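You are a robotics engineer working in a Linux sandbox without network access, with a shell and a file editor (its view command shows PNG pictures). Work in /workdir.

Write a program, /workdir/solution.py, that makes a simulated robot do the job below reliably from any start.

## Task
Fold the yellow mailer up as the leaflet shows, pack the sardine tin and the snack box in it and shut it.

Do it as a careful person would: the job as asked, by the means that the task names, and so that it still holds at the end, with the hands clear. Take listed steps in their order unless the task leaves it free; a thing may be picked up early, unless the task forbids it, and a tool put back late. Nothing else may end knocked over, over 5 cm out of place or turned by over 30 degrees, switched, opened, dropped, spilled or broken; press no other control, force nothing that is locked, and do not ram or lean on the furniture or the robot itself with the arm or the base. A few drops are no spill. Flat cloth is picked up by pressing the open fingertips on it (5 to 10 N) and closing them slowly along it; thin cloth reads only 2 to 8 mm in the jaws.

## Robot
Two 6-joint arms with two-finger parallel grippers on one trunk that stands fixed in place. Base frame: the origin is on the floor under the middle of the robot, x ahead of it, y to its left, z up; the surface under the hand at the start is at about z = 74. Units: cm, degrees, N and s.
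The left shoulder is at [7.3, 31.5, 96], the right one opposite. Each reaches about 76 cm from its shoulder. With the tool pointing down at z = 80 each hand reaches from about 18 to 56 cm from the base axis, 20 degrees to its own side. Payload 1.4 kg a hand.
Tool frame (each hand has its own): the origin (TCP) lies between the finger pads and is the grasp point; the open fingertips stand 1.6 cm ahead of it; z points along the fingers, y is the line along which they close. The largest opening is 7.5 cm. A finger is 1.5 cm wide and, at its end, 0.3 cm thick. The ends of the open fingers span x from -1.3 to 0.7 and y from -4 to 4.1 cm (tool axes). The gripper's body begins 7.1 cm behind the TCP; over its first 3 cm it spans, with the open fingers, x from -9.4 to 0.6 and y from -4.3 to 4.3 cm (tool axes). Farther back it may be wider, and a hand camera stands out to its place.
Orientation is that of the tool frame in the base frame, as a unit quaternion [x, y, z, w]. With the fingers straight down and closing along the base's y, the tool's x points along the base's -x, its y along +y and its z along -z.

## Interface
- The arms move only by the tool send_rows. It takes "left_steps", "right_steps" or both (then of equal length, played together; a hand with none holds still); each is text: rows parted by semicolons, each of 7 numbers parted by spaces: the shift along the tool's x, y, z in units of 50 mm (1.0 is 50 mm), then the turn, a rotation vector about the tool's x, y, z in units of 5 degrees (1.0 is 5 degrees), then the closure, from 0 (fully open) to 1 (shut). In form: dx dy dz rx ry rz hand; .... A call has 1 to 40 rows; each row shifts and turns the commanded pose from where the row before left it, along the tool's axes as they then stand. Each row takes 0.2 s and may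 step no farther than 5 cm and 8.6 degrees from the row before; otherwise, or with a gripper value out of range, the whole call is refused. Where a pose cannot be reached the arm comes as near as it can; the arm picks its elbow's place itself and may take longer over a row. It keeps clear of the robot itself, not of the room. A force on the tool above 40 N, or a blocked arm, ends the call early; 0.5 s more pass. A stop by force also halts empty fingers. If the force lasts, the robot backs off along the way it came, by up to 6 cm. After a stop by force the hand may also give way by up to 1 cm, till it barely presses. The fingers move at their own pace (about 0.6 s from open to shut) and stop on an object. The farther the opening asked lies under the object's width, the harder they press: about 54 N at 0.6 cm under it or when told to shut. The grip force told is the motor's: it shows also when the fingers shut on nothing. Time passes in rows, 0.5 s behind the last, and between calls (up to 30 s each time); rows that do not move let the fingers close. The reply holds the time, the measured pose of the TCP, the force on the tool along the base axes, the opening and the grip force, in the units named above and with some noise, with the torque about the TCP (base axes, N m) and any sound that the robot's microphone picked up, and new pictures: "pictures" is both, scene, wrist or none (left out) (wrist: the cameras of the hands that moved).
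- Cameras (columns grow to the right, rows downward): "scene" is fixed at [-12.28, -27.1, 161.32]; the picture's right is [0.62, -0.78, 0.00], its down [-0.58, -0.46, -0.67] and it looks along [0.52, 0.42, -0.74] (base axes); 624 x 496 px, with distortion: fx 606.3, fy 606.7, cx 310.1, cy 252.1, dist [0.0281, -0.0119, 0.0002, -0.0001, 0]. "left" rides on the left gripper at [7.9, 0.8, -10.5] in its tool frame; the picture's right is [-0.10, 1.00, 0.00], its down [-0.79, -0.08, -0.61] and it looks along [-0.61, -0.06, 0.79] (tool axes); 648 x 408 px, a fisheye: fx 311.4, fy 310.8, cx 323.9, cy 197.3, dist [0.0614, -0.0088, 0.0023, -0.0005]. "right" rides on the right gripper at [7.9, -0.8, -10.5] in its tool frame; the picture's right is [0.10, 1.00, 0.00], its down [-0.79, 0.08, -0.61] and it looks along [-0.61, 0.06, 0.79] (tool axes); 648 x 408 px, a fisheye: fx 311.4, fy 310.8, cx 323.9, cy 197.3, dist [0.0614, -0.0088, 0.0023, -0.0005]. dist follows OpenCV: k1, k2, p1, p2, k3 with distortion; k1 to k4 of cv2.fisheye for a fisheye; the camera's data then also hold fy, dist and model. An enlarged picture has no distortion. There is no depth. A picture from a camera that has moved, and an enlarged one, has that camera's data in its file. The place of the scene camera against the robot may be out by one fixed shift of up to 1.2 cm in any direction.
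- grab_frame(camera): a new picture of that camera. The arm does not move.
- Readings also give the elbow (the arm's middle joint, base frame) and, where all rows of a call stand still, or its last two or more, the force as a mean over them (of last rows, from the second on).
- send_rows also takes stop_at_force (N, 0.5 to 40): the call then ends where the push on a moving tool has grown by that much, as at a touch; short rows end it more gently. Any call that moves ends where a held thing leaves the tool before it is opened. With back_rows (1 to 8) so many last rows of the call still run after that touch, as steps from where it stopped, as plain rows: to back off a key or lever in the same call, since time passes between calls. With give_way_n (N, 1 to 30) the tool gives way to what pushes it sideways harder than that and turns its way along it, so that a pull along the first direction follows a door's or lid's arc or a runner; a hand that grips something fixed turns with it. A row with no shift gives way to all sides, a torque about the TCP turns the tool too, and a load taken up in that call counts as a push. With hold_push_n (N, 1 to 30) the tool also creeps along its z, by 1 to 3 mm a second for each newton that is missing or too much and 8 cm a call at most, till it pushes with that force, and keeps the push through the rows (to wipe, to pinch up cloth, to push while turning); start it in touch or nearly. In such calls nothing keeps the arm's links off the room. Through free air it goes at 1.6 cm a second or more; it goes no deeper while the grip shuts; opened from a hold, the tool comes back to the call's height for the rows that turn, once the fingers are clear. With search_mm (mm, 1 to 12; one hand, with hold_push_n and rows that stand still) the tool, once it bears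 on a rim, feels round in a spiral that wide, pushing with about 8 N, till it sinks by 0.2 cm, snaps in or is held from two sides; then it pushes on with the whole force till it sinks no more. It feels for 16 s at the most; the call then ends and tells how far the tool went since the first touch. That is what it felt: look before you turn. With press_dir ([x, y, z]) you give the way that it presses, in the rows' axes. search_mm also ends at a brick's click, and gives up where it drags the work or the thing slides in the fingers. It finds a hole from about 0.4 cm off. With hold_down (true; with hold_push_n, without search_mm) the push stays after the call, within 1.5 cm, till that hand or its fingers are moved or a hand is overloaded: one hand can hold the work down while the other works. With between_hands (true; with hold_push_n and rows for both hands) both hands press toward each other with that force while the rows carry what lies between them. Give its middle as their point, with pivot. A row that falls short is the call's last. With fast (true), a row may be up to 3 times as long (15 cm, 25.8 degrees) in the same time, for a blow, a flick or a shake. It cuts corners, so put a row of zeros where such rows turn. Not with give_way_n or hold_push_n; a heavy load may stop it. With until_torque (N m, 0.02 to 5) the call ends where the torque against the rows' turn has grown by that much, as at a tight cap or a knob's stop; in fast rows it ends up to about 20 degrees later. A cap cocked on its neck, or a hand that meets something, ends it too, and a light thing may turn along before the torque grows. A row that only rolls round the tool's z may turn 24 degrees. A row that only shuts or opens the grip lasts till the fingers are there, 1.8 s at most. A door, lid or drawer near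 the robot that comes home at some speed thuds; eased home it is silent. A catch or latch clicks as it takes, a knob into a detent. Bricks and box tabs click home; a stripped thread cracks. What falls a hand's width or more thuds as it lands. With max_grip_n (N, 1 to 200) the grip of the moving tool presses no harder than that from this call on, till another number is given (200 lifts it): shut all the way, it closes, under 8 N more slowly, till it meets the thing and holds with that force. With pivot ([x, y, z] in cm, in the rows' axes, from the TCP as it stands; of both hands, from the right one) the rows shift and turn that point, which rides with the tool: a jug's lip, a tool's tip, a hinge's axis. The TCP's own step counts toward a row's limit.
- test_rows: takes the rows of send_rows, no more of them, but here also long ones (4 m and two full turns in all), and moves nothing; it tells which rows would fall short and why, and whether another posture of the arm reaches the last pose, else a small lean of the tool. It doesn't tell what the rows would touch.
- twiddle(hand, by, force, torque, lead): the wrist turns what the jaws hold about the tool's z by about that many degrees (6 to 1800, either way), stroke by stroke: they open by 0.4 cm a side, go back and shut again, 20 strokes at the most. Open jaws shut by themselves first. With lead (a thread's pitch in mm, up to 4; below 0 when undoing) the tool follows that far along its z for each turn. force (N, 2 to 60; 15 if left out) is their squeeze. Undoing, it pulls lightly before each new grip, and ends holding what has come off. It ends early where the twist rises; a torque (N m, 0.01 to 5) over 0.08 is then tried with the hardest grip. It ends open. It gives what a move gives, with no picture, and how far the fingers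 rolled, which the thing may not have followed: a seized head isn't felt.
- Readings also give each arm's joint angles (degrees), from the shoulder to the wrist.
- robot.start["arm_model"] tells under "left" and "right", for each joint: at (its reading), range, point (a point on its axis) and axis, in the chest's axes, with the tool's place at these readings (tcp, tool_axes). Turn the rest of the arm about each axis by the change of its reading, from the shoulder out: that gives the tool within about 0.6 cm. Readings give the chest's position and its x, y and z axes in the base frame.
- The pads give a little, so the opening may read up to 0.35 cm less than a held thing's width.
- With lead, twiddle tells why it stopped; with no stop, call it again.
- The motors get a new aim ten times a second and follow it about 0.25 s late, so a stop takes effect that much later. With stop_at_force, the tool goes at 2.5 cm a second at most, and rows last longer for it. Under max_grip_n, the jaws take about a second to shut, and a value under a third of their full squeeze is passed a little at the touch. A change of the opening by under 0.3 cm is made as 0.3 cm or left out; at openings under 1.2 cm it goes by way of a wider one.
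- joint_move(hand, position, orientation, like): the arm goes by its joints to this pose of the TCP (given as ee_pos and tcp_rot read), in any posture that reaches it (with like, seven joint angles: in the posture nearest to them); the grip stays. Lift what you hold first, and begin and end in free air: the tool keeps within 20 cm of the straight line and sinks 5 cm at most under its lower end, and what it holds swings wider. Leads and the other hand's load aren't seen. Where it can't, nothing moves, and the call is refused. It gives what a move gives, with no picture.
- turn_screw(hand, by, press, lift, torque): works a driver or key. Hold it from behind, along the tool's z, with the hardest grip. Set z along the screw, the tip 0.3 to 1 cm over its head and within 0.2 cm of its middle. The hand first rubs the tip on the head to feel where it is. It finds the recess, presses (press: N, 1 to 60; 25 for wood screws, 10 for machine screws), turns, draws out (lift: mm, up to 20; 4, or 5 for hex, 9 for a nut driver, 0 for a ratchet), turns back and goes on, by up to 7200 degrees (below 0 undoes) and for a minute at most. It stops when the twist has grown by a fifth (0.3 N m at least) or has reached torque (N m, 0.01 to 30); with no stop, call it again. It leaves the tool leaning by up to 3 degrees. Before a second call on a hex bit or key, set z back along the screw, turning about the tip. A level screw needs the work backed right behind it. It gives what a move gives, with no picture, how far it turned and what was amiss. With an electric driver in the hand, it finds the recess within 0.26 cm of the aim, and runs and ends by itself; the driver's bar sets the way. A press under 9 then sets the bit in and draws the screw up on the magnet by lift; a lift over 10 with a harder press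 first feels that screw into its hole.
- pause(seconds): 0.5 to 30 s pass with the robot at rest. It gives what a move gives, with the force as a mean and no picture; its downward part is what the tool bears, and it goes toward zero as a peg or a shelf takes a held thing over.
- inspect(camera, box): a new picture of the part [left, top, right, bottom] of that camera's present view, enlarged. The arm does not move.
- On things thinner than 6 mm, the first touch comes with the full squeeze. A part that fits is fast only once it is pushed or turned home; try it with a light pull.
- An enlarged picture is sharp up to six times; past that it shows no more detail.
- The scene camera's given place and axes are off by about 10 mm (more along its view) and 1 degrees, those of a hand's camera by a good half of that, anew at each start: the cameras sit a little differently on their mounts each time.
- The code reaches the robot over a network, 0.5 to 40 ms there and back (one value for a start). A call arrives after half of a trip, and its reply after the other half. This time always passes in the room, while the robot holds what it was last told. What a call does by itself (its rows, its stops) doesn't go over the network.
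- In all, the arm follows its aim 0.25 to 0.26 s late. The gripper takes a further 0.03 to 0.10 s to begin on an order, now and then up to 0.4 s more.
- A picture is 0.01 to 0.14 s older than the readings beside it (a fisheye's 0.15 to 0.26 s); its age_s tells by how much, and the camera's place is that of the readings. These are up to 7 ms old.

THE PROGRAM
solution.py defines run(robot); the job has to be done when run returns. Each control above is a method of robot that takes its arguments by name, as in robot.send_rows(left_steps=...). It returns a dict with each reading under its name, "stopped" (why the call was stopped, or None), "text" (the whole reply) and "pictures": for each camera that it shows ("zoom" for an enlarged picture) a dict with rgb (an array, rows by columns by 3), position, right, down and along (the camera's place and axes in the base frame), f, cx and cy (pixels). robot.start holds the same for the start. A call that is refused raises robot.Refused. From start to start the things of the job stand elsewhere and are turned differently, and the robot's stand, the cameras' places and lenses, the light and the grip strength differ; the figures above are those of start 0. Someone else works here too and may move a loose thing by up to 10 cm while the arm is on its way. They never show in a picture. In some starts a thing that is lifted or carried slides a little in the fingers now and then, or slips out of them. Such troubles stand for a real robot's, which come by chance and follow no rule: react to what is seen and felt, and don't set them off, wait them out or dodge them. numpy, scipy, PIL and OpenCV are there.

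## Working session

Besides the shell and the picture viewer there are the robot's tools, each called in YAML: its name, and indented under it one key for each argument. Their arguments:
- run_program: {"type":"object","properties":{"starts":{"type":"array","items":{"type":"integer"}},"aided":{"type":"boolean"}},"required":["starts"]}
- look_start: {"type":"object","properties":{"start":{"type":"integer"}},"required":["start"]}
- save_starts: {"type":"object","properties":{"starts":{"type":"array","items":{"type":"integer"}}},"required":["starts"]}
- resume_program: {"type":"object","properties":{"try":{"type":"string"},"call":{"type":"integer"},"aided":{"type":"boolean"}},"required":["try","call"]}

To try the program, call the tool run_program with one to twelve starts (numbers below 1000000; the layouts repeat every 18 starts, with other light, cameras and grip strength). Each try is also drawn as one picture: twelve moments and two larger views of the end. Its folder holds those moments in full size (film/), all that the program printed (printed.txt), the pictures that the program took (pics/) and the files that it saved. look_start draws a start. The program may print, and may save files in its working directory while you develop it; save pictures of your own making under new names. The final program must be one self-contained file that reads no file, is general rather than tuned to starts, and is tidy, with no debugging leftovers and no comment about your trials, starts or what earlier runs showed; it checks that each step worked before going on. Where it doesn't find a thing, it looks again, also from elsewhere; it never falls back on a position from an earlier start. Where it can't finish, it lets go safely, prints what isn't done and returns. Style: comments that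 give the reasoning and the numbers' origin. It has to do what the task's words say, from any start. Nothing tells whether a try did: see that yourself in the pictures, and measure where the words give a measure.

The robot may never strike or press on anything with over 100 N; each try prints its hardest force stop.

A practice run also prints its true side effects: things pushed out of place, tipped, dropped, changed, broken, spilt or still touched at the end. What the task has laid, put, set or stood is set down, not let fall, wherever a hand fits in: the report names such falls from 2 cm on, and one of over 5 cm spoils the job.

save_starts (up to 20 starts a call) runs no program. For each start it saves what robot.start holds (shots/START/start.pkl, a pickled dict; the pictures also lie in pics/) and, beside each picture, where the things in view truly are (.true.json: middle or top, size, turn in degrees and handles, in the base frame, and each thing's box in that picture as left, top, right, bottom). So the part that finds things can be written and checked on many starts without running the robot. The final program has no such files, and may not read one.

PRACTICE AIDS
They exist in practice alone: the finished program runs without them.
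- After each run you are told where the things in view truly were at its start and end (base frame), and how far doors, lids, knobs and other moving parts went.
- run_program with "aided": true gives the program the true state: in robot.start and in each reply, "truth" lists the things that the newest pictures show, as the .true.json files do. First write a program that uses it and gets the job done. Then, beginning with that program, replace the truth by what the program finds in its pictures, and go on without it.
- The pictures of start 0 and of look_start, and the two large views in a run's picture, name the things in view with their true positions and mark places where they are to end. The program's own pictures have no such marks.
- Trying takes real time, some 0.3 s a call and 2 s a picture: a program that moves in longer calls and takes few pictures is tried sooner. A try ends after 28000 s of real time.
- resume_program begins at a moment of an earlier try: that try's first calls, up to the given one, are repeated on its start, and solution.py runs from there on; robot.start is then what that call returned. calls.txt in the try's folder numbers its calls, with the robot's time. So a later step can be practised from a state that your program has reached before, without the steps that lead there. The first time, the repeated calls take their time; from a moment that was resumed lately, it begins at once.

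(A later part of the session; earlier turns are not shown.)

```bash
cd /workdir && sed -n 730,1080p solution.py
```

```text
    """Jaws closing along X. The wrist leans to the hand's own side and, by pitch, toward the lid."""
    return rot(y=pitch) @ rot(-lean) @ rot(z=-90) @ DOWN


def along(lean=0.0, pitch=0.0):
    """The same with the jaws closing along Y."""
    return rot(-lean) @ rot(y=pitch) @ DOWN


def slanted(elevation, azimuth=0.0, spin=0.0):
    """Fingers coming in low from the side, the wrist swung toward the front by azimuth."""
    return rot(z=azimuth) @ along(90 - elevation) @ rot(z=-spin)


def finger(gap, side, x=0.1):
    """The inner edge of one finger's end. For across, side 1 is the finger nearer the lid."""
    return [x, side * gap / 2, 1.6]


def rolled(angle):
    """The floor tipped up about the back crease."""
    return about([HALF_X, 0, CARD / 2], rot(y=angle))


def heeled(y):
    """The mailer tipped toward the hand's own side, about the line at y, till the far side's edge is 4.5 cm high."""
    return about([0, y, 0], rot(-np.degrees(4.5 / (y + 23.75))))


def overlook(swing, y=0, distance=20):
    """The camera looks at the whole mailer from 30 cm away, from the side and by swing from the front."""
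    return way([1, y, 5], rot(z=swing) @ across(28), 7.5, pt=[-2, 0, distance]).but(pt=TIP)


def beside():
    """High beside the mailer: the way from one stroke to the next leads through here."""
    return way([-2, 27, 14], rot(z=30) @ across(30), 3)


def pinch(pitch, x=-5.4, z=CARD, gap=7.5, press=0):
    """One fingertip on the floor next to the front crease, the other beyond the front wall's edge."""
    return way([x, 3, z], across(0, pitch), gap, [0, 0, -press], finger(gap, 1))


def wall_grip(angle, gap=None, back=0.0):
    """The front wall between the pads. The hand leans to its own side to leave the middle free."""
    return way([-HALF_X, 4.2 + back * sind(42), 2.55 + back * cosd(42)], across(42), gap).moved(
        about([-HALF_X, 0, CARD / 2], rot(y=angle - 90)))


def lid_push(angle, r, y, off, elevation, azimuth):
    """Shut fingers behind the lid, r cm from the back crease."""
    return way(on_panel("back", {"back": angle}, HALF_X + r, y, off), slanted(elevation, azimuth), 0)


# They go in flat under the wing and stand up as the lid comes over; the last column is the
# angle to which the holding hand leans the front wall meanwhile, to keep out of the lid's way.
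LID_PUSH = [(50, 15, 9.8, 1.5, 17, 0, 105), (75, 14.3, 8.8, 1, 20, 3, 105), (100, 13, 8, 0.7, 28, 6, 90),
            (115, 12, 7.5, 0.6, 40, 8, 75), (128, 11, 7.5, 0.5, 52, 10, 60), (138, 9.6, 7.5, 0.4, 58, 10, 50),
            (147, 8.5, 7.5, 0.3, 62, 10, 46)]


def back_ear_push(wall, angle, u, r, off, azimuth):
    """Shut fingers on the back ear, u cm from its crease and r cm above the floor."""
    point = on_panel("left back ear", {"back": wall, "left back ear": angle}, HALF_X + r, 10 + u, off)
    return way(point, slanted(30, azimuth, 10), 0)


def front_ear_push(angle, u, off, azimuth):
    point = on_panel("left front ear", {"front": 90, "left front ear": angle}, -HALF_X - 3, 10 + u, off)
    return way(point, slanted(42, azimuth, -90), 0)


# A crease keeps a little over half of its greatest bend, so the ears go to 160 to stay at 90.
# The back ear is pushed low down, where the push doesn't bend its wall back.
BACK_EAR = [(0, 8, 1.5, 1.8, 2), (0, 4.2, 1.5, 1.8, 2), (30, 4.2, 1.5, 0.8, 10), (60, 4.2, 1.5, 0.6, 18),
            (90, 4.2, 1.4, 0.4, 25), (120, 4.2, 1.4, 0.3, 28), (145, 4.3, 1.4, 0.4, 30), (160, 4.4, 1.4, 0.5, 32)]
FRONT_EAR = [(0, 8, 1.6, 5), (0, 4, 1.6, 5), (30, 4.1, 0.6, 5), (60, 4.2, 0.6, 3), (90, 4.2, 0.6, 0),
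             (120, 4.2, 0.5, -3), (145, 4.3, 0.4, -6), (160, 4.4, 0.3, -8)]


def side_push(outer, over, u, off, lean, gap, pitch, x):
    """The leading finger under the inner wall, u cm from its crease; over is the bend of both top creases."""
    top = min(0.72 * over, 92)
    point = on_panel("left inner", {"left outer": outer, "left top": top, "left inner": over - top}, x, 17.31 + u, off)
    return way(point, along(lean, pitch), gap, [0, 0, -3 * (over > 80)], finger(gap, -1))


# The shut fingers raise the side; then they open, so that the trailing one stays outside the
# outer wall while the leading one draws the inner wall over and down.
SIDE_PUSH = [(20, 0, 4.4, 1.5, 55, 0, -22, 1), (40, 0, 4.5, 0.7, 55, 0, -28, 1.5), (65, 0, 4.6, 0.3, 52, 0, -38, 2.2),
             (92, 0, 4.6, 0.1, 46, 3, -45, 2.5), (90, 35, 4.6, 0.1, 40, 6, -45, 2.5), (90, 65, 4.6, 0, 32, 7, -45, 2.5),
             (90, 90, 4.6, 0, 25, 7.2, -45, 2.5), (90, 112, 4.7, 0, 18, 6.5, -45, 2.5),
             (90, 135, 4.9, 0, 10, 5, -45, 2.5), (90, 152, 5.2, 0, 3, 3.8, -45, 2.5)]


def side_catch(y, z, lean, gap, inward, down):
    """The trailing fingertip on the outer wall."""
    return way([2.5, y, z], along(lean, -45), gap, [0, -inward, -down], finger(gap, 1))


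# A side that has been bent before is raised by the trailing finger, while the other passes over it and then closes in.
SIDE_CATCH = [(22, 3.8, 52, 7.5, 0, 0), (10.5, 3.8, 52, 7.5, 1.5, 0), (10.5, 3.2, 30, 6, 1.5, 0), (10.5, 2.4, 13, 4.5, 0.5, 1.5),
              (10.5, 1.8, 5, 3.5, 0, 3)]


def side_grip(gap, z, y=9.9, press=0, pt=TIP):
    """The jaws astride the doubled side wall, so low that the palm lies just over its top."""
    return way([2.5, y, z], along(0, -45), gap).but(force=[0, 0, -press], pt=pt)


PALM = [0.6, 0, -7.1]


def wing_push(angle, u, off, gap, lid=0, push=0):
    """The finger nearer the front leads the wing round; the lid gives way by the angle lid meanwhile."""
    point = on_panel("left wing", {"back": 88.5, "lid": lid, "left wing": angle}, LID_CREASE + 5.6, 9.21 + u, off)
    return way(point, across(72), gap, [-push * cosd(angle), -push * sind(angle), 0], finger(gap, -1))


WING_PUSH = [(0, 8, 1.6, 5), (0, 4, 1.6, 5), (20, 4.2, 0.3, 6, 13, 4), (45, 4.1, 0.3, 7, 16, 4), (70, 3.9, 0.3, 7.5, 11, 4),
             (95, 3.8, 0.3, 7.2, 3, 4), (120, 3.8, 0.2, 6, 0, 4), (145, 4, 0.1, 4.2, 0, 4)]
# Going back, the fingertip keeps nearer the crease: should it pass the wing's edge, the pad would drag the wing open.
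WING_RELEASE = [(145, 3.4, 0.1, 4.2), (120, 2.9, 0.2, 5), (95, 2.7, 0.3, 5.5), (60, 3, 1.5, 5.5)]


def wing_pinch(gap):
    """The wing and the lid between the pads."""
    return way([6.3, 5.2, 11.9], across(72), gap)


def backstop(push=0.0):
    """Shut fingers behind the back wall, so that the mailer can't slide away from the lid's hand."""
    return way([6.9, 1.2, 3.1], slanted(20), 0, [-push, 0, 0])


def lid_angles(lid, tuck=0):
    return {"back": 89.5, "lid": lid, "tuck": tuck}


def tuck_grip(angle, gap=None, back=0.0):
    """The tuck flap of the upright lid between the pads, turned to the angle."""
    lying = way([TUCK_CREASE + 3.3 + back * sind(35), 5.3 + back * cosd(35), CARD / 2], rot(y=90) @ across(55) @ rot(z=180), gap)
    return lying.moved(fold(lid_angles(0, angle))["tuck"])


HINGE = np.array([6.2, 0, 6.44])        # a point of the lid's crease


def on_tuck(lid, tuck, u=3.8, off=0.0):
    return on_panel("tuck", lid_angles(lid, tuck), TUCK_CREASE + u, -3, off)


def tuck_push(lid, tuck, pitch, gap, off=0.0):
    """The front fingertip alone on the tuck flap."""
    return way(on_tuck(lid, tuck, off=off), across(25, pitch), gap, pt=finger(gap, -1, 0.6))


def tuck_force(lid, tuck):
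    """Most of the force that both creases (up to 0.22 N m each) ask of that fingertip."""
    normal = np.interp(tuck, [41, 80, 110], [0, 16, 22]) / 3.8
    lengthwise = (np.interp(lid, [0, 20, 70], [0, 16, 22]) - normal * (3.8 + 11.92 * cosd(tuck))) / (11.92 * sind(tuck))
    return 0.75 * rot(y=-lid - tuck) @ [-normal, 0, lengthwise]


# The lid gives way while the flap bends; along these pairs of angles the fingertip doesn't slide.
# The rear finger keeps off the lid so far: it would squeeze a blunt corner out of the jaws.
TUCK_PUSH = [(10, 45, -26, 7.5), (20, 50, -23, 7.5), (29, 56, -20, 7.5), (35, 66, -17, 7.5), (39, 80, -15, 7.2),
             (42, 94, -14, 6.8), (44, 106, -13, 6.4)]


def corner_pinch(lid, tuck):
    """The front fingertip on the tuck flap and the rear one on the lid."""
    d = on_panel("lid", lid_angles(lid, tuck), TUCK_CREASE - 4.5, -3) - on_tuck(lid, tuck)
    return way(on_tuck(lid, tuck), across(25, -np.degrees(np.arctan2(d[2], d[0]))), length(d), [1.5, 0, -2], finger(length(d), -1, 0.6))


def edge_push(lid, off=0.0, back=0.0):
    """The rear finger's pad on the lid's edge, with the tuck flap between the jaws."""
    return way(on_panel("lid", lid_angles(lid), TUCK_CREASE, -3, off), across(25, -47), 7.5, pt=[0.1, 3.75, back]).but(pt=[0.1, 3.75, 0])


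def edge_lift(lid, tuck, ahead=0.0, above=0.0):
    """The front finger's pad under the end of the tuck flap."""
    return way(on_tuck(lid, tuck, 5.76) + [-ahead, 0, above], across(25, -45), 7.5, pt=[0.1, -3.75, -0.2])


def lid_drive(lid, x, z, gap, press):
    """The front fingertip waits at the rim while the hand pitches, so that the rear one takes the lid down."""
    height = CARD / 2 - (x - HALF_X) * cosd(lid - 0.5) - (z - 6.44) * sind(lid - 0.5)
    pitch = np.degrees(np.arccos(np.clip(height / gap, -1, 1))) - lid
    return way([x, -3, z], across(25, pitch), gap, [0, 0, -press], finger(gap, -1, 0.6))


DRIVE = [(75, -5.6, 7, 6, 2), (81, -6.2, 6.9, 6.3, 3), (85, -6.8, 6.6, 7.2, 3), (89, -7, 6.3, 7.5, 3)]


def lid_press(press, z=6.6):
    """Both fingertips on the shut lid, near its front edge."""
    return way([-3.5, 0, z], across(15), 2, [0, 0, -press])


# ---------------------------------------------------------------- the job

# Views of the blank that tell most about the arms: the tool's lean away from the shoulder, its
# lean to the outside, its roll, and the distance from the TCP to the blank.
FIRST_VIEWS = [(-10, 0, 0, 17), (-10, -20, -50, 15), (-25, 30, 50, 15), (-25, 0, 100, 15)]
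SECOND_VIEWS = [(-10, -20, -100, 15), (-25, 0, -100, 15), (-10, 30, -50, 15), (-30, 50, 60, 20), (-40, 30, 100, 15),
                (-10, 0, 100, 15)]
LOOKOUTS = {38: 40, 20: 40, 56: 40, 67: 29}         # y: x of a hand that looks over the bench; it sees best 7 cm farther in
SLANT = 40, -1, 48          # lying so, the blank's front wall can be tipped up across the left arm's plane, clear of the robot
CARRY = 4.2         # cm over the bench: an item hangs up to 1 cm lower, and has to pass over the other one
# The hand's outermost points: the camera, the fingers' sloping backs, their outer sides and their ends.
HAND_CORNERS = np.array([[x, sign * y, z] for x, y, z in ((9.8, 1.5, -10.5), (9.8, 1.5, -13.5), (-9.4, 5, -5), (-9.4, 2, -5), (-4.6, 5, -2.7),
                                                          (0.7, 6.2, -5), (0, 4, 1.6)) for sign in (1, -1)])


class Job(Rig):

    def __init__(self, robot):
        super().__init__(robot)
        self.box = None                                 # the mailer's frame
        self.angles = dict.fromkeys(PANELS, 0.0)        # its creases
        self.holder = self.offset = None                # the arm that holds the front wall, and how exactly
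        self.backstop = None                            # the path by which a hand went behind the mailer
        self.locked = []                                # the arms whose side walls are locked
        self.items = [Item("sardine tin", "blue", (9.9, 5.1), 5.6, 25, False), Item("snack box", "red", (11.5, 5.2), 5.2, 9, True)]
        self.free = self.room = None                    # where the bench is bare, and how far that reaches
        self.views, self.places = [], []                # pictures of the flat blank, and where it lay for them

    # ---- moving in the mailer's frame

    def other(self, arm):
        return self.right if arm is self.left else self.left

    def placed(self, plan):
        return {arm: [(w if arm.sign > 0 else w.mirrored()).moved(self.box) for w in (ways if isinstance(ways, list) else [ways])]
                for arm, ways in plan.items()}

    def go(self, arm, ways, **options):
        return self.move(self.placed({arm: ways}), **options)

    def reach(self, arm, ways, **options):
        return self.settle(self.placed({arm: ways}), **options)

    def travel(self, arm, ways):
        self.fly(arm, self.placed({arm: ways})[arm])

    def wait(self, seconds):
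        self.call("pause", seconds=seconds)

    def where(self, arm, point=TIP):
        """A point of the tool in the mailer's frame."""
        return apply(inv(self.box) @ arm.true(), point)

    def rest(self, *arms):
        """High and to its own side, out of the other arm's way."""
        for arm in arms:
            w = way([30, 38 * arm.sign, TABLE + 20], rot(z=-30 * arm.sign) @ DOWN, 7.5)
            if length(arm.aim.point - w.point) > 0.5:
                self.fly(arm, w)

    # ---- looking

    def look(self, arm):
        self.move({arm: arm.aim}, still=2)          # the picture is a quarter of a second old
        return View(self.call("grab_frame", camera=arm.name)["pictures"][arm.name], arm)

    def look_from_scene(self):
        """The arms' white links count as dark, as the hands do: they hide the bench, but don't stand on it."""
        view = View(self.call("grab_frame", camera="scene")["pictures"]["scene"])
        links = np.zeros(view.dark.shape, np.uint8)
        for arm in self.arms:
            points = chain(arm.sign, arm.q)[1]
            for point in np.linspace(points[1:4], points[2:5], 12).reshape(-1, 3):
                radius = 7 * view.lens["f"] / length(point - view.camera[:3, 3])
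                cv2.circle(links, np.round(view.project(point)).astype(int).tolist(), int(radius), 1, -1)
        view.dark |= (links > 0) & ~(view.yellow | view.green)
        return view

    def viewpoint(self, arm, target, lean, aside, roll, distance):
        toward = np.degrees(np.arctan2(target[1] - 30 * arm.sign, target[0] - 6))
        R = rot(z=toward) @ rot(y=lean) @ rot(-aside * arm.sign) @ rot(z=roll * arm.sign) @ DOWN
        return way(target, R, 7.5, pt=[-4, 0, distance]).but(pt=TIP)

    def look_out(self, y):
        arm = self.left if y > 0 else self.right
        w = way([LOOKOUTS[abs(y)], abs(y), TABLE + 25], rot(z=0.55 * abs(y)) @ across(8, -10), 7.5)
        self.rest(self.other(arm))
        self.fly(arm, w if y > 0 else w.mirrored())
        return self.look(arm)

    def search(self):
        self.views, self.places = [self.look_from_scene()] + [self.look(arm) for arm in self.arms], []
        self.views += [self.look_out(38), self.look_out(-38)]
        self.rest(self.right)
        self.views.append(self.look_from_scene())
        self.box = find_blank(self.views)
        if self.box is None:
            raise Trouble("the mailer is not to be seen")

    def survey(self, viewpoints):
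        """Both cameras look at the flat blank from several sides, to learn where the hands truly are."""
        views = []
        for arm in self.arms:
            for viewpoint in viewpoints:
                targets = [self.box[:3, 3] * (1 - t) + t * np.array([38, 5 * arm.sign, TABLE]) for t in (0, 0.4, 0.8)]
                ways = [w for w in (self.viewpoint(arm, p + [2, 0, 0], *viewpoint) for p in targets) if arm.margin(w) > 6]
                if not ways:
                    continue
                self.fly(arm, ways[0])
                view = self.look(arm)
                views.append(view)
                fit = fit_blank(view, self.box)
                if fit.count >= 90:
                    view.blank = inv(view.camera) @ fit.frame, len(self.places)
            if sum(bool(view.blank) for view in views if view.arm is arm) < len(viewpoints) / 2:
                raise Trouble("the blank doesn't show well enough")
            self.rest(arm)
        self.places = calibrate(self.arms, self.views + views, self.places + [self.box])
        self.views += views
        self.box = self.places[-1]

    def measure(self, view, loose):
        """Fits the mailer's model to the picture; if that fails from how it should be, then from other places and bends."""
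        def fit_from(frame, angles):
            spread = [2, 2, 0.1, 0.3, 0.3, 5]
            frame = fit_outline(view, frame, angles, spread, loose, (32, 16, 8)).frame
            return fit_outline(view, frame, scan_angles(view, frame, angles, loose), spread, loose, (16, 8, 4))

        fit, shifts = fit_from(self.box, self.angles), range(-12, 13, 3)
        around = [self.box @ flat(*change, 0) for change in product(shifts, shifts, range(-60, 61, 15))]
        for bend, enough in [({}, 0.6)] + [({name: a}, 0.5) for name in list(loose)[:2] for a in (5, 30, 55, 85)]:
            if fit.share < enough:
                angles = {**self.angles, **bend}
                likely = np.argsort(mismatches(view, around, angles))[:3]
                fit = max([fit] + [fit_from(around[i], angles) for i in likely], key=lambda f: f.count)
        if fit.count < 50 or fit.share < 0.4:
            return False
        self.box, self.angles = flat(*fit.frame[:2, 3], heading(fit.frame)), fit.angles
        return True

    def locate(self, arm, *creases, y=0, spread=6):
        """Looks at the mailer (at its side, with y), and corrects its frame and the angles of these creases."""
        swing = np.interp(self.box[0, 3], [31, 39], [5, 35])
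        for w in (overlook(swing, y), overlook(swing - 12, y + 3, 23)):
            self.fly(arm, (w if arm.sign > 0 else w.mirrored()).moved(pose(self.box[:3, 3])))
            view = self.look(arm)
            if self.measure(view, dict.fromkeys(creases, spread)):
                if self.holder:
                    self.note_grip()
```

```bash
cd /workdir && sed -n 1080,1420p solution.py
```

```text
                    self.note_grip()
                return view
        raise Trouble("the mailer is not where it should be")

    def require(self, crease, least):
        if self.angles[crease] < least:
            raise Trouble(f"the {crease} crease is bent by only {self.angles[crease]:.0f} degrees")

    # ---- holding and moving the mailer

    def farthest(self, turn):
        """The greatest x at which the flat blank, so turned, keeps 1.5 cm off what stands behind it.

        Nearer than 31.2 cm, the hand that takes the front wall would meet the robot's body."""
        return max(31.2, self.room["far"] - 1.5 - (EDGE_POINT @ rot(z=turn)[0]).max())

    def drag(self, x, y, turn):
        """A fingertip of each hand presses on a side wall of the flat blank, and together they slide it."""
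        def touch(frame, arm, z=CARD, press=0):
            w = way([0, 0, z], rot(z=20) @ across(25), 0, [0, 0, -press], [0.65, 0, 1.6])
            return (w if arm.sign > 0 else w.mirrored()).moved(pose(apply(frame, [3, 13.5 * arm.sign, 0])))

        for arm in self.arms:
            self.fly(arm, touch(self.box, arm, 9))
        self.settle({arm: touch(self.box, arm, 1) for arm in self.arms})
        self.move({arm: touch(self.box, arm, press=9) for arm in self.arms}, step=0.2, still=1)
        legs = 1 + int(max(abs(turn - heading(self.box)) / 8, length(self.box[:2, 3] - [x, y]) / 3))
        extra = {arm: np.zeros(3) for arm in self.arms}
        for x, y, turn in np.linspace([*self.box[:2, 3], heading(self.box)], [x, y, turn], legs + 1)[1:]:
            self.box = flat(min(x, self.farthest(turn)), y, turn)
            plan = {arm: touch(self.box, arm, press=9) for arm in self.arms}
            # Each hand pulls against the bench's friction, some 0.55 of its push, and harder when it lags.
            for arm, w in plan.items():
                extra[arm][:2] = np.clip(extra[arm] + 0.7 * (arm.aim.point - apply(arm.true(), w.pt)), -3, 3)[:2]
                ahead = w.point - arm.aim.point
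                w.force += 5 * ahead / max(0.5, length(ahead)) + extra[arm]
            self.move(plan, step=0.8)
        self.move({arm: touch(self.box, arm, press=2) for arm in self.arms}, still=1)
        self.move({arm: touch(self.box, arm, 9) for arm in self.arms})
        self.rest(*self.arms)

    def bring(self, x, y, turn, within=1.8):
        """Drags the blank till it lies there, within so many cm and four times as many degrees; the fingers may slip on it."""
        goal = min(x, self.farthest(turn)), y
        for _ in range(5):
            self.locate(self.right, "front")
            self.rest(self.right)
            if length(self.box[:2, 3] - goal) < within and abs(heading(self.box) - turn) < 4 * within:
                return
            self.drag(*goal, turn)
        raise Trouble("the blank doesn't follow the fingers")

    def implied(self):
        """The mailer's frame as the holding hand's pose implies it."""
        grip = wall_grip(self.angles["front"]) if self.holder.sign > 0 else wall_grip(self.angles["front"]).mirrored()
        frame, crease = self.holder.true() @ inv(grip.T), [-HALF_X, grip.point[1], CARD / 2]
        turn = np.degrees(np.arctan2(-frame[0, 1], frame[1, 1]))
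        return flat(*(apply(frame, crease) - rot(z=turn) @ crease)[:2], turn)

    def note_grip(self):
        self.offset = inv(self.box) @ self.implied()

    def follow(self):
        self.box = self.implied() @ inv(self.offset)

    def held(self, angle=90, motion=np.eye(4)):
        """The holding hand's way for the front wall at this angle and the mailer so moved."""
        self.angles["front"] = angle
        return wall_grip(angle).moved(motion @ (self.offset if self.holder.sign > 0 else MIRROR @ self.offset @ MIRROR))

    def take_hold(self, arm):
        """Till a side is locked, the front wall springs back to 66 degrees or less, though its outline may suggest more."""
        angle, gap = (90, 3) if self.locked else (min(66, self.angles["front"]) + 15, 5.8)
        tipped, self.angles["floor"] = np.clip(self.angles["floor"], 0, 30), 0
        grip = wall_grip(angle, gap).moved(rolled(tipped))
        over = grip.moved(pose(rot(y=tipped + angle - 90) @ [0, 0, 6]))
        self.travel(arm, [over.moved(pose([0, 3, 6])), over])
        self.reach(arm, grip, step=2)
        self.jaws(arm, 0)
        if not 0.1 < arm.opening < 0.5:
            raise Trouble("the front wall is not between the fingers")
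        if tipped > 2:
            self.go(arm, wall_grip(angle), step=1)
        self.holder, self.angles["front"] = arm, angle
        self.note_grip()

    def let_go(self):
        arm = self.holder
        arm.trim = np.zeros(6)          # what it pushed against the wall with would drive the open fingers down
        self.go(arm, self.held(), still=1)
        self.follow()
        self.jaws(arm, 2.8)
        self.holder = None
        self.go(arm, wall_grip(90, back=12))

    def carry(self, x, y, turn, angle=90):
        lifted = self.held(angle, pose([0, 0, 0.4]))
        self.go(self.holder, lifted)
        self.box = flat(x, y, turn)
        self.go(self.holder, lifted, step=1, turn=2)
        self.reach(self.holder, self.held(angle))
        self.follow()

    def work_place(self, arm):
        """The mailer's y at which the arm has room to come in low from its side."""
        return np.clip(self.room["left"] - 42, -12, -2) if arm is self.left else np.clip(self.room["right"] + 39, 2, 8)

    def hold_for(self, arm, x, y=None, turn=None, angle=90):
        """The other hand holds the mailer where this one can work on it."""
        holder = self.holder
        # A hand that stays high above its aim stands on the wall: that has slid in the jaws.
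        if holder is arm or holder and apply(holder.true(), TIP)[2] - holder.aim.point[2] > 0.9:
            self.let_go()
            self.travel(holder, beside())
        if self.holder is None:
            loose = [] if self.locked else ["floor", "back", "front"] if self.angles["back"] < 50 else ["front", "back"]
            self.angles["front"] = 90 if self.locked else min(66, self.angles["front"])
            self.locate(self.other(arm), *loose)
            self.take_hold(self.other(arm))
        self.carry(x, self.work_place(arm) if y is None else y, -2 * arm.sign if turn is None else turn, angle)

    # ---- folding

    def raise_front_wall(self):
        """A flat wall can't be got under. So the jaws span it from crease to edge and tip it up, a little more each time."""
        arm = self.left
        # Too light a grip (N) lets the edge slip off the pad; too hard a one draws the other fingertip into the crease.
        for grip in (15, 15, 15) + (12, 18) * 4:
            self.bring(*SLANT, within=4 if self.angles["front"] < 40 else 8)
            if self.angles["front"] > 52:
                return
            if min(map(arm.margin, self.placed({arm: [pinch(10, z=8), pinch(-4.5), pinch(48)]})[arm])) < 10:
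                self.bring(*SLANT)
            # A flat wall's edge lies at the pad's very end and soon slips off; the jaws are not to snap shut then.
            tip, least = (26, 5.7) if self.angles["front"] < 5 else (48, 2)
            self.travel(arm, pinch(10, z=8))
            self.reach(arm, pinch(-4.5, z=1))
            self.go(arm, pinch(-4.5, press=25), step=0.1)
            self.jaws(arm, least, grip)
            gap = arm.opening
            x = self.where(arm, pinch(0, gap=gap).pt)[0]
            self.go(arm, pinch(tip, x, gap=gap, press=25 - tip / 5).but(gap=least), turn=3)
            self.wait(4)
            self.angles["front"] = 0.55 * self.angles["front"] + (12 if tip < 40 else 24 if gap > 5.5 else 48)
            self.go(arm, [pinch(0, x, press=10), pinch(0, z=0.8)], max_grip_n=200)
            self.travel(arm, [pinch(3, z=5), pinch(10, z=9)])
            self.rest(arm)
        raise Trouble("the front wall stays down")

    def break_back_crease(self):
        """One hand pins the back wall while the other tips the floor up; laid down again, the lid stands off the bench."""
        arm = self.right
        if self.holder or self.angles["back"] > 10:
            self.hold_for(arm, min(38.5, self.farthest(-2)), -2, -2)
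        else:
            self.bring(38.5, -2, -2)
            self.take_hold(self.left)
            self.reach(self.left, self.held())
        self.locate(arm, "back")
        pin = way([9.7, 6.5, CARD], across(25), 0)
        self.travel(arm, [beside(), pin.moved(pose([0, 6, 10]))])
        self.reach(arm, pin.moved(pose([0, 0, 1])))
        self.go(arm, pin.but(force=[0, 0, -16]), step=0.15)
        # The front wall leans outward meanwhile, which keeps its hand off the other one.
        ways = [self.held(wall, rolled(floor)) for floor, wall in ((12, 78), (25, 66), (40, 56), (55, 48), (70, 44))]
        self.angles["back"] = 25
        self.go(self.holder, ways, step=1.5, turn=3)
        self.wait(8)
        self.go(self.holder, ways[3:1:-1], step=1.5, turn=3)
        self.go(arm, [pin, pin.moved(pose([-1, 13, 11]))])
        self.go(self.holder, ways[1::-1], step=1.5, turn=3)
        self.reach(self.holder, self.held())
        self.follow()
        self.locate(arm, "back")
        self.require("back", 18)

    def raise_back_wall(self):
        """The lid is pushed over to 145 degrees and kept there, so that the back wall stays nearly upright."""
        arm = self.right
        self.hold_for(arm, 41, turn=-15, angle=100)
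        self.locate(arm, "back")
        start = self.angles["back"] + 2
        entry = [lid_push(start, 15, y, 2.2, 16, 0) for y in (17.5, 10.5)]
        self.travel(arm, [beside(), entry[0].moved(pose([-3, 3, 6]))])
        self.reach(arm, entry[0])
        self.go(arm, entry[1], step=1.5)
        rows = [row for row in LID_PUSH if row[0] > start + 10]
        last = lid_push(149, 8.3, 7.5, 0, 62, 10).but(force=[-1.5, 0, -3])
        self.move(self.placed({arm: [lid_push(*row[:6]) for row in rows] + [last],
                               self.holder: [self.held(row[6]) for row in rows]}), step=1.5, turn=4)
        self.wait(20)
        rows = LID_PUSH[-2:0:-1]
        self.move(self.placed({arm: [lid_push(*row[:6]) for row in rows],
                               self.holder: [self.held(min(90, row[6])) for row in rows]}), step=2)
        self.go(arm, lid_push(75, 14.3, 20, 1, 20, 3))
        self.reach(self.holder, self.held())
        self.follow()
        self.angles["back"] = 80
        self.travel(arm, beside())
        self.locate(arm, "back")
        self.require("back", 73)

    def fold_ears(self, arm):
        self.hold_for(arm, 39)
        self.locate(arm, "back")
        self.travel(arm, [beside(), way([-8, 19, 6], slanted(42, 5, -90), 0)])
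        ways = [front_ear_push(*row) for row in FRONT_EAR]
        self.reach(arm, ways[0])
        self.go(arm, ways[1:], step=1.5, still=12)
        self.go(arm, ways[-2:3:-1] + [way([-1, 14, 5], slanted(42, 0, -90))], step=2)
        self.angles[arm.name + " front ear"] = 88
        self.follow()
        self.travel(arm, [way([-1, 20, 9], slanted(42, 0, -60)), way([9, 22, 7], slanted(30, 2, 10))])
        ways = [back_ear_push(self.angles["back"], *row) for row in BACK_EAR]
        self.reach(arm, ways[0])
        self.go(arm, ways[1:], step=1.5, still=12)
        self.go(arm, ways[-2:3:-1] + [way([0, 14, 4], slanted(30, 20, 10)), way([2, 19, 5], slanted(28, 8, 5))], step=2)
        self.angles[arm.name + " back ear"] = 88
        self.follow()
        self.travel(arm, beside())
        ears = arm.name + " front ear", arm.name + " back ear"
        self.locate(arm, "back", *ears, y=7)
        for ear in ears:
            self.require(ear, 62)

    def straighten_back_wall(self, arm):
        """An ear can't be rolled in while its wall leans by more than 8 degrees."""
        ways = [way([x, y, 3.5], slanted(24), 0) for x, y in ((9.5, 18), (9.5, 8.5), (6.5, 8.5))]
        self.travel(arm, [beside(), way([9.5, 19, 7], slanted(32), 0)])
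        self.go(arm, ways[:2])
        self.go(arm, ways[2].but(force=[-3, 0, 0]), step=0.5)
        self.wait(5)
        self.go(arm, ways[1::-1])
        self.angles["back"] = 84
        self.follow()

    def roll_side(self, arm):
        if arm in self.locked:
            return
        creases = [f"{arm.name} {name}" for name in ("outer", "inner", "top")]
        if self.angles[creases[0]] or not self.holder:          # an earlier attempt may have left it bent
            self.hold_for(arm, 39)
            self.locate(arm, "back", *creases, y=7)
        if self.angles["back"] < 86:
            self.straighten_back_wall(arm)
        else:
            self.travel(arm, beside())
        if self.angles[creases[0]] > 75:            # it stands doubled, with its tabs on the floor
            self.travel(arm, side_grip(3.2, 9).moved(pose([-2.5, 0, 0])))
        else:
            self.draw_side_over(arm, self.angles[creases[1]] + self.angles[creases[2]] > 55)
        self.angles.update(zip(creases, (48, 55, 35)))          # as it springs back unless it is locked
        self.reach(arm, side_grip(3.2, 1.2, 9.3, press=3), step=0.7, within=0.5, tries=2)
        self.lock_side(arm)
        self.locked, self.clicks = self.locked + [arm], 0
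        self.angles.update({f"{arm.name} {name}": 90 for name in ("front ear", "back ear", "outer", "top", "inner")}, back=88.5)
        self.jaws(arm, 3)
        self.go(arm, side_grip(3, 9).moved(pose([-2.5, 0, 0])))
        self.reach(self.holder, self.held())
        self.follow()
        self.travel(arm, beside())

    def draw_side_over(self, arm, bent):
        """A flat side is first lifted off the bench by heeling the mailer, so that the fingers get under it."""
        ways = [side_push(*row) for row in SIDE_PUSH]
        if bent:
            ways = [side_catch(*row) for row in SIDE_CATCH]
            self.travel(arm, ways[0])
        else:
            self.travel(arm, way([1, 27, 6], along(58, -22), 0))
            self.holder.trim = np.zeros(6)          # what it bears down with would use up the lift
            # A side that is still flat is too stiff to give way: the mailer then heels about that side's edge.
            self.go(self.holder, self.held(90, heeled(13 if self.locked else 24)), step=1, turn=2)
            self.reach(arm, way([1, 26, 1.2], along(58, -22)))
            self.go(arm, way([1, 21.8, 1.2], along(58, -22)))
        self.angles.update({arm.name + " outer": 48, arm.name + " inner": 55, arm.name + " top": 35})
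        # The front wall leans out a little: from 91 degrees on, its edge lies under the side's top.
        self.move(self.placed({arm: ways[0], self.holder: self.held(87)}), step=1, turn=2)
        for w in ways[1:]:
            self.follow()
            self.go(arm, w, step=1.5)

    def lock_side(self, arm):
        """The jaws fold the wall double and guide its tabs to their slots; the palm presses them in."""
        for front, hardest in ((87, 21), (89, 24), (85, 24), (88, 26)):
            self.follow()
            self.go(self.holder, self.held(front))
            self.go(arm, side_grip(0, 1.2), still=2, max_grip_n=200)
            if not 0.65 < arm.opening < 1.05:
                raise Trouble(f"the {arm.name} wall doesn't fold double")
            self.ease_grip(arm)
            # Once the tabs are in their slots the jaws open, and the push seats them.
            for gap, force in ((0, 10), (0, 17), (0, hardest), (1.4, 19)):
                self.go(arm, side_grip(gap, 0.8, press=force, pt=PALM), step=0.3, still=2)
            self.go(arm, side_grip(1.4, 1.6), step=0.5)
            if self.clicks:
                return
        raise Trouble(f"the {arm.name} tabs don't click")

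    def ease_grip(self, arm):
        """To the least that the jaws can do, as the pads' friction would take up the push. They don't ease from every hold."""
        for _ in range(3):
            self.jaws(arm, 0)
            self.jaws(arm, 0, 3)
            if self.reply[arm.name + "_grasp_force"] < 12:
                return
            self.jaws(arm, 1.4)

    def fold_wing(self, arm):
        self.hold_for(arm, 40.5)
        self.locate(arm, "lid")
        aside = way([2, 22, 12], across(65), 5)
        self.travel(arm, [beside(), aside])
        ways = [wing_push(*row) for row in WING_PUSH]
        self.reach(arm, ways[0])
        self.go(arm, ways[1:], step=1.5)
        self.go(arm, wing_pinch(3.2), step=1, still=1)
        self.jaws(arm, 1.7, 20)
        self.wait(4)
        self.jaws(arm, 3.2)
        self.follow()
        self.go(arm, [wing_push(*row) for row in WING_RELEASE], step=1)
        self.go(arm, aside)
        self.angles[arm.name + " wing"] = 85            # between a wing that took its bend (93) and one that didn't
        self.follow()
        self.travel(arm, beside())
        self.carry(40.5, -1.5, -6)
        self.let_go()
        # From its own side the wing shows against the lid; the other hand sees it against the room.
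        self.locate(self.other(arm), arm.name + " wing", spread=15)
        self.travel(self.other(arm), beside())
        self.require(arm.name + " wing", 83)

    def place_backstop(self, arm):
        """Its wrist can't swing far behind the mailer: one that stands turned that way is nudged straight."""
        ways = [way([10, 19, 8], slanted(20), 0), backstop().moved(pose([3, 14, 1])), backstop().moved(pose([3, 0, 0.5])), backstop()]
        for swing in range(0, 45, 3):
            path = self.placed({arm: [w.moved(about(backstop().point, rot(z=swing))) for w in ways]})[arm]
            if min(arm.margin(w) for w in path) > 8:
                break
        self.travel(arm, beside())
```

```bash
cd /workdir && sed -n 1420,1770p solution.py
```

```text
        self.travel(arm, beside())
        self.fly(arm, path[:-1])
        self.settle({arm: path[-1]}, step=1)
        self.backstop = path

    def remove_backstop(self, arm):
        self.fly(arm, self.backstop[-2::-1])
        self.travel(arm, beside())

    def prop_mailer(self, arm):
        """The other hand becomes the backstop, and this one looks how the lid stands."""
        prop = self.other(arm)
        if self.backstop is None:
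            self.place_backstop(prop)
        self.locate(arm, "lid", "tuck")
        if abs(self.where(prop)[0] - backstop().point[0]) > 1.2 or self.where(prop)[2] > 5:
            self.rest(arm)
            if self.where(prop)[2] < 5:
                self.remove_backstop(prop)
            self.place_backstop(prop)
            self.locate(arm, "lid", "tuck")

    def fold_tuck(self, arm):
        """It is only bent so far that it stays at 40 degrees: what holds the lid shut is this flap's spring."""
        self.prop_mailer(arm)
        self.travel(arm, [tuck_grip(0, 4, 7).moved(pose([-5, 3, 0])), tuck_grip(0, 4, 5)])
        self.reach(arm, tuck_grip(0, 4))
        self.jaws(arm, 0, 30)
        if not 0.1 < arm.opening < 0.5:
            raise Trouble("the tuck flap is not between the fingers")
        self.go(arm, [tuck_grip(angle).but(torque=[0, -angle / 400, 0]) for angle in (20, 40, 60, 80)], turn=4)
        self.wait(3)
        self.go(arm, [tuck_grip(60), tuck_grip(44)], turn=4)
        self.jaws(arm, 3)
        self.go(arm, tuck_grip(44, 3, 9))
        self.angles["tuck"] = 41

    def shut(self, arm):
        self.prop_mailer(arm)
        if self.box[0, 3] < 32:         # a lid that won't go down draws the mailer nearer at each try
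            raise Trouble("the mailer is too near the bench's edge")
        if 35 < self.angles["lid"] < 72:
            self.reopen(arm)
        if self.angles["lid"] < 10 and self.angles["tuck"] > 52:
            self.ease_lid(arm)
        if self.angles["lid"] < 72:
            self.tuck_in(arm, self.other(arm))
        self.require("lid", 72)         # with its flap outside, it springs back to about 55 degrees
        self.travel(arm, lid_press(0, 12))
        self.reach(arm, lid_press(0, 10))
        for press in (6, 14):
            self.go(arm, lid_press(press), step=1, still=2)
        height = self.where(arm)[2]
        self.go(arm, lid_press(0, 9))
        self.remove_backstop(self.other(arm))
        if height > 7.3:            # a shut lid's top is 6.6 cm high
            raise Trouble("the lid doesn't go down")
        self.angles.update(lid=90, tuck=90)
        self.locate(arm, "lid")
        self.require("lid", 79)

    def ease_lid(self, arm):
        """A flap that has been bent far is too soft to draw an unbent lid along, so the lid is bent first."""
        self.travel(arm, [way([-3, 8, 26], slanted(45, 25, -30), 7.5), edge_push(0, 2, 8)])
        self.reach(arm, edge_push(0, 1.5))
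        # Pushed mostly from above, the mailer neither slides nor tips.
        self.go(arm, [edge_push(lid).but(force=[ahead, 0, -down]) for lid, ahead, down in
                      ((0, -1, 9), (10, -1.5, 10), (20, 0, 9), (35, 1, 6), (52, 1, 5))], step=0.7)
        self.wait(2)
        self.go(arm, [edge_push(35), edge_push(15, 1), edge_push(15, 1, 8)], step=1.5)
        self.angles["lid"] = 20
        self.prop_mailer(arm)

    def reopen(self, arm):
        """A lid that has been down gives way too readily for its flap to be bent, so it is bent back first."""
        lid, tuck = self.angles["lid"], self.angles["tuck"]
        self.travel(arm, [way([-9, 6, 22], across(25, -35), 7.5), edge_lift(lid, tuck, 2, 5)])
        self.reach(arm, edge_lift(lid, tuck, 2))
        self.go(arm, [edge_lift(a, tuck - (lid - a) / 8) for a in np.linspace(lid, -15, 6)], step=1.5)
        self.wait(5)
        self.go(arm, [edge_lift(10, tuck, 1, 1), edge_lift(20, tuck, 3, 5)])
        self.angles["lid"] = 20
        self.prop_mailer(arm)

    def tuck_in(self, arm, prop):
        """The flap's end passes inside the front wall only if it is bent by 105 degrees or more."""
        box, propped, stop = self.box, apply(inv(self.box) @ prop.true(), TIP)[0], prop.aim

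        def push(w, **options):
            """The backstop meets the push; as far as it yields, the mailer has moved."""
            self.box = box @ pose([max(0, apply(inv(box) @ prop.true(), TIP)[0] - propped), 0, 0])
            self.settle({arm: w.moved(self.box), prop: stop.but(force=-max(0, w.force[0]) * box[:3, 0])},
                        **{"tries": 2, "within": 0.45, "gain": 0.6, "step": 1, "turn": 4, **options})

        lid, tuck = (np.clip(self.angles[name], *span) for name, span in (("lid", (0, 40)), ("tuck", (41, 80))))
        self.travel(arm, [way([-3, 8, 26], slanted(45, 25, -30), 7.5), tuck_push(lid, tuck, -28, 7.5, 3)])
        self.reach(arm, tuck_push(lid, tuck, -28, 7.5, 1))
        self.angles.update(lid=50, tuck=60)         # as they spring back if this goes wrong
        for a, b, *hand in TUCK_PUSH:           # creases that are bent already have less far to go, and are softer
            w = tuck_push(np.interp(a, [0, 44], [lid, 44]), np.interp(b, [41, 106], [tuck, 106]), *hand)
            push(w.but(force=tuck_force(a, b) * (0.6 if lid > 10 else 1)), tries=3 if b > 90 else 2)
        # Wherever the fingertip lies on it, the flap is bent by 112 degrees once that is 11.2 cm from the lid's crease.
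        for tuck in (107, 116, 122, 128):
            push(corner_pinch(45, tuck), tries=1)
            tip = self.where(arm, arm.aim.pt) - HINGE
            if tuck > 110 and length(tip[::2]) < 11.2:
                break
        # Held so, the corner swings down till the fingertip is just over the front wall.
        pinched, arm.trim = arm.aim.but(T=inv(self.box) @ arm.true()), np.zeros(6)
        for angle in np.linspace(0, np.degrees(np.arctan2(tip[2], -tip[0])) - 3, 4)[1:]:
            push(pinched.moved(about(HINGE, rot(y=-angle))))
        for row in DRIVE:
            push(lid_drive(*row))
        arm.trim = np.zeros(6)
        self.move({arm: arm.aim.but(force=[0, 0, 0]).moved(pose([0, 0, 9]))}, step=1.5)
        self.angles.update(lid=86, tuck=90)
        self.locate(arm, "lid", "tuck")

    # ---- the goods

    def hunt(self, item, views=()):
        """Finds the item in these pictures, or else by looking round, first where it was last."""
        found = [f for f in (find_item(view, item) for view in views) if f]
        last = 0 if item.frame is None else item.frame[1, 3]
        for y in sorted((sign * y for y in LOOKOUTS for sign in (1, -1)), key=lambda y: abs(y - 7 * np.sign(y) - last)):
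            if not found:
                found = [f for f in (find_item(view, item) for view in (self.look_out(y), self.look_from_scene())) if f]
        if not found:
            raise Trouble(f"the {item.name} is not to be seen")
        item.frame = min(found, key=lambda f: f[1])[0]

    def awkward(self, arm, ways):
        """Infinite if a pose is out of reach or at the robot's body; else the more the hand may hit, the higher."""
        corners = np.concatenate([apply(w.T, HAND_CORNERS) for w in ways])
        margin = min(arm.margin(w) for w in ways)
        if margin < 4 or (corners[:, 0] + 9 * (np.abs(corners[:, 1]) > 42)).min() < 17.5:
            return np.inf
        low = corners[(corners[:, 2] < TABLE + 12) & (corners[:, 0] > 30)]           # nearer by, what isn't bench is air
        return 10 / margin + (1 - map_coordinates(self.free, [low[:, 0] - MAP_X[0], low[:, 1] - MAP_Y[0]], order=1)).sum()

    def slide(self, item):
        """An item that no hand can take is drawn nearer by the fingertips."""
        top = item.frame[:3, 3] + [0, 0, 2]
        arm = self.left if top[1] > 0 else self.right
        shift = np.array([46, 24 * arm.sign, top[2]]) - top
        shift *= min(1, 14 / length(shift))
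        choices = []
        for lean in (0, 20, 42):
            for roll in (0, 45, -45, 90, -90):
                touch = way(top, self.viewpoint(arm, top, -lean, 0, 0, 0).T[:3, :3] @ rot(z=roll), 2.2)
                choices.append([touch.moved(pose(d)) for d in ([0, 0, 7], [0, 0, 0.7], [0, 0, 0], shift, shift + [0, 0, 7])])
        ways = min(choices, key=lambda ways: self.awkward(arm, ways))
        if self.awkward(arm, ways) == np.inf:
            raise Trouble(f"the {item.name} is out of reach")
        self.fly(arm, ways[0])
        seen = find_item(self.look(arm), item, expected=True)
        if seen and length(seen[0][:2, 3] - top[:2]) > 1:
            item.frame = seen[0]
            return
        self.settle({arm: ways[1]})
        self.move({arm: ways[2].but(force=[0, 0, -4])}, step=0.2)
        self.move({arm: ways[3].but(force=[0, 0, -4])}, step=1)
        self.move({arm: [ways[3], ways[4]]})
        item.frame = pose(shift) @ item.frame
        self.hunt(item, [self.look(arm)])

    def pick(self, item):
        """Takes the item by its long sides and gives the arm and its lean, or None if it has to try again."""
        def grasp(turn, lean, back):
            """Drawn back, the hand also stands off to its camera's side, which brings the item to the picture's middle."""
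            w = way([0, 0, 0.55 + 0.6 * sind(lean)], rot(z=turn) @ along(0, -lean), 7.5).moved(item.frame)
            return w.but(T=w.T @ pose([np.interp(back, [3.5, 5.5, 11], [0, 1.5, 3]), 0, -back]))

        cost, arm, turn, lean = min(((self.awkward(arm, [grasp(turn, lean, back) for back in (0, 11)]) + abs(lean - 15) / 30 - arm.sign,
                                      arm, turn, lean) for arm in self.arms for turn in (0, 180) for lean in (0, 15, 24, 33, 42)),
                                    key=lambda choice: choice[0])
        if cost == np.inf:
            return self.slide(item)
        self.rest(self.other(arm))
        for back in (11, 5.5):          # it may have been moved while the arm was on its way
            self.fly(arm, grasp(turn, lean, back))
            seen = find_item(self.look(arm), item, expected=True)
            if not seen:
                self.rest(arm)
                return self.hunt(item, [self.look(arm)])
            change = inv(item.frame) @ seen[0]
            item.frame = seen[0] @ flat(0, 0, 180 * (change[0, 0] < 0), 0)
            if length(change[:2, 3]) > 3 or abs(change[0, 1]) > sind(12):
                return None
        self.settle({arm: grasp(turn, lean, 3.5)})
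        self.settle({arm: grasp(turn, lean, 0)}, step=1.5)
        self.jaws(arm, 0, item.grip)
        if abs(arm.opening - item.width + 0.1) < 0.4:
            return arm, lean
        self.release(arm, 7.5)

    def release(self, arm, gap):
        self.jaws(arm, gap)
        up = arm.aim.but(force=[0, 0, 0]).moved(pose([0, 0, 8]))
        self.move({arm: up if arm.margin(up) > 4 else up.but(T=arm.aim.T @ pose([0, 0, -8]))})

    def deliver(self, item, route):
        """Carries the item along route(arm, lean) and sets it down at its end. Gives the arm that did."""
        held = next(filter(None, (self.pick(item) for _ in range(8))), None)
        if not held:
            raise Trouble(f"the {item.name} can't be got hold of")
        arm, (*path, down) = held[0], route(*held)
        arm.trim = np.zeros(6)
        try:
            self.move({arm: [arm.aim.moved(pose([0, 0, CARRY]))] + path}, step=2.5, turn=5)
            self.settle({arm: path[-1]})
            self.settle({arm: down.moved(pose([0, 0, 1.1]))}, step=1.5)
            self.move({arm: down.but(force=[0, 0, -2])}, step=0.4, still=1)
            if arm.opening < item.width - 0.6:
                raise Trouble(f"the {item.name} has slipped out")
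        except Trouble:
            if arm.opening > item.width - 0.6:      # still held: it is set down on whatever is under it
                with suppress(Trouble):
                    self.move({arm: arm.aim.moved(pose([0, 0, TABLE + 0.5 - arm.aim.point[2]]))}, step=0.5, stop_at_force=6)
            raise
        finally:
            item.frame = flat(*arm.aim.point[:2], heading(arm.aim.T))
            self.release(arm, item.width + 0.7)
        return arm

    def park(self, item, y):
        """The left hand lays it on the free bench to the far left. What it can't reach is first put in the middle."""
        def bare(x):
            return self.free[int(x - 7 - MAP_X[0]):int(x + 11 - MAP_X[0]), int(y - 5 - MAP_Y[0]):int(y + 6 - MAP_Y[0])].mean()

        def route(arm, lean):
            """Passing the shoulder, a leaning hand turns so that its camera keeps off the robot's body."""
            x = max(range(30, 41), key=lambda x: bare(x) - 0.002 * abs(x - 33))
            points = [(36, 25, CARRY, -1.2 * lean), (x, 38, CARRY, -1.2 * lean), (x, y, CARRY, 0), (x, y, 0, 0)]
            return [way([px, py, TABLE + 0.3 + z], rot(z=turn) @ along(0, -lean))
                    for px, py, z, turn in (points if arm is self.left else [(38, -2, CARRY, 0), (38, -2, 0.1, 0)])]

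        for _ in range(3):
            if self.deliver(item, route) is self.left:
                return
        raise Trouble(f"the {item.name} stays in the way")

    def pack(self, item, level):
        def route(arm, lean):
            places = (-3, 30, CARRY), (-2.5, 19, 9), (-2, 0, 9), (0, 0, 9), (0, 0, level + 0.3)
            return self.placed({arm: [way(place, across(lean, -4)) for place in places]})[arm]

        def packed():
            """Whether its colour covers 15 square cm inside the walls; lying free, it shows 30 to 45."""
            view = self.locate(self.left, "lid")
            cells = [[x, y, level + 2] for x in np.arange(-5.5, 6, 0.5) for y in np.arange(-9, 9.5, 0.5)]
            return view.at(getattr(view, item.colour) > 0.33, apply(self.box, cells)).sum() / 4 > 15

        if self.holder:
            self.carry(40, -3, 0)
            self.let_go()
        self.rest(self.right)
        if not packed():
            self.rest(self.left)
            arm = self.deliver(item, route)
            self.travel(arm, [way([-4, 0, 13], across(20, -4)), beside()])
            self.rest(self.right)
            if not packed():
                raise Trouble(f"the {item.name} is not in the mailer")

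    # ---- all in order

    def measure_room(self):
        """How far the bench is free: ahead, to the left and to the right."""
        cells = np.stack(np.meshgrid(MAP_X, MAP_Y, indexing="ij"), -1)
        bare = seen = 0
        for view in self.views:         # the steeper a view, the more it counts
            weight = 1 / (1 + (length(cells - view.camera[:2, 3]) / (view.camera[2, 3] - TABLE)) ** 2)
            bare, seen = bare + weight * view.from_above(view.green), seen + weight * view.from_above(~(view.dark | view.yellow))
        free = (bare > 0.65 * seen) | (cv2.dilate(footprint(self.box).astype(np.uint8), np.ones((5, 5))) > 0)
        for item in self.items:
            free |= length(cells - item.frame[:2, 3]) < 8.5
        free = cv2.morphologyEx(free.astype(np.float32), cv2.MORPH_CLOSE, np.ones((3, 3)))
        self.free = cv2.blur(cv2.morphologyEx(free, cv2.MORPH_OPEN, np.ones((7, 7))), (3, 3))      # narrow gaps don't count
        ahead = self.free[:, np.abs(MAP_Y) < 24].mean(1)
        aside = self.free[(MAP_X > 42) & (MAP_X < 58)].mean(0)
        self.room = {"far": min(MAP_X[(MAP_X > 56) & (ahead < 0.93)], default=MAP_X[-1]),
                     "left": min(MAP_Y[(MAP_Y > 20) & (aside < 0.85)], default=MAP_Y[-1]),
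                     "right": max(MAP_Y[(MAP_Y < -20) & (aside < 0.5)], default=MAP_Y[0])}

    def prepare(self):
        self.search()
        self.survey(FIRST_VIEWS)
        for item in self.items:
            self.hunt(item, self.views[::-1])
        self.measure_room()

    def turn_blank(self):
        self.rest(*self.arms)
        self.bring(*SLANT)
        self.survey(SECOND_VIEWS)

    def steps(self):
        left, right, (tin, snack) = self.left, self.right, self.items
        return [("find the things", self.prepare), ("lay the sardine tin aside", self.park, tin, 47),
                ("lay the snack box aside", self.park, snack, 58), ("turn the blank", self.turn_blank),
                ("raise the front wall", self.raise_front_wall),
                ("crease the back wall", self.break_back_crease), ("raise the back wall", self.raise_back_wall),
                ("fold in the right ears", self.fold_ears, right), ("lock the right wall", self.roll_side, right),
                ("fold in the left ears", self.fold_ears, left), ("lock the left wall", self.roll_side, left),
                ("pack the sardine tin", self.pack, tin, CARD), ("pack the snack box", self.pack, snack, CARD + 2),
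                ("fold in the right wing", self.fold_wing, right), ("fold in the left wing", self.fold_wing, left),
                ("fold in the tuck flap", self.fold_tuck, left), ("shut the lid", self.shut, left)]

    def withdraw(self, arm):
        """From wherever a step broke off: the push ends, the jaws let go, and the hand backs out along its fingers."""
        if 0.1 < arm.opening < 7:
            self.jaws(arm, min(7.5, arm.opening + 2))
        arm.trim, here = np.zeros(6), Way(arm.true(), arm.aim.gap)
        for back in (12, 8, 4, 0) if here.point[2] < TABLE + 19 else ():
            with suppress(Trouble):
                self.move({arm: here.but(T=pose([0, 0, back / 3]) @ here.T @ pose([0, 0, -back]))}, step=1.5, max_grip_n=200)
                break
        with suppress(Trouble):
            self.rest(arm)

    def attempt(self, what, step, *arguments):
        for _ in range(6):
            try:
                step(*arguments)
                return True
            except Trouble as trouble:
                print(f"Trying to {what}: {trouble}.")
                if self.holder and not 0.1 < self.holder.opening < 0.5:
                    self.holder = None
                for arm in self.arms:
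                    if arm is not self.holder:
                        self.withdraw(arm)
        return False

    def run(self):
        steps = self.steps()
        while steps and self.attempt(*steps[0]):
            steps.pop(0)
        for arm in self.arms:
            self.withdraw(arm)
        print("Not done: " + ", ".join(what for what, *_ in steps) if steps else "The mailer is packed and shut.")


def run(robot):
    Job(robot).run()
```

```bash
cd /workdir && cp solution.py bak/release118.py && awk '{ if (length($0) > 135) print NR": "length($0) }' solution.py | head -40; grep -n -i "DEV\|open(\|pickle\|truth\|import " solution.py
```

```text
309: 139
528: 140
674: 148
904: 136
909: 137
943: 142
1593: 136
9:import re
10:from collections import namedtuple
11:from contextlib import suppress
12:from itertools import product
14:import cv2
15:import numpy as np
16:from scipy.ndimage import map_coordinates
17:from scipy.optimize import least_squares
18:from scipy.spatial.transform import Rotation
1462:            self.reopen(arm)
1493:    def reopen(self, arm):
```

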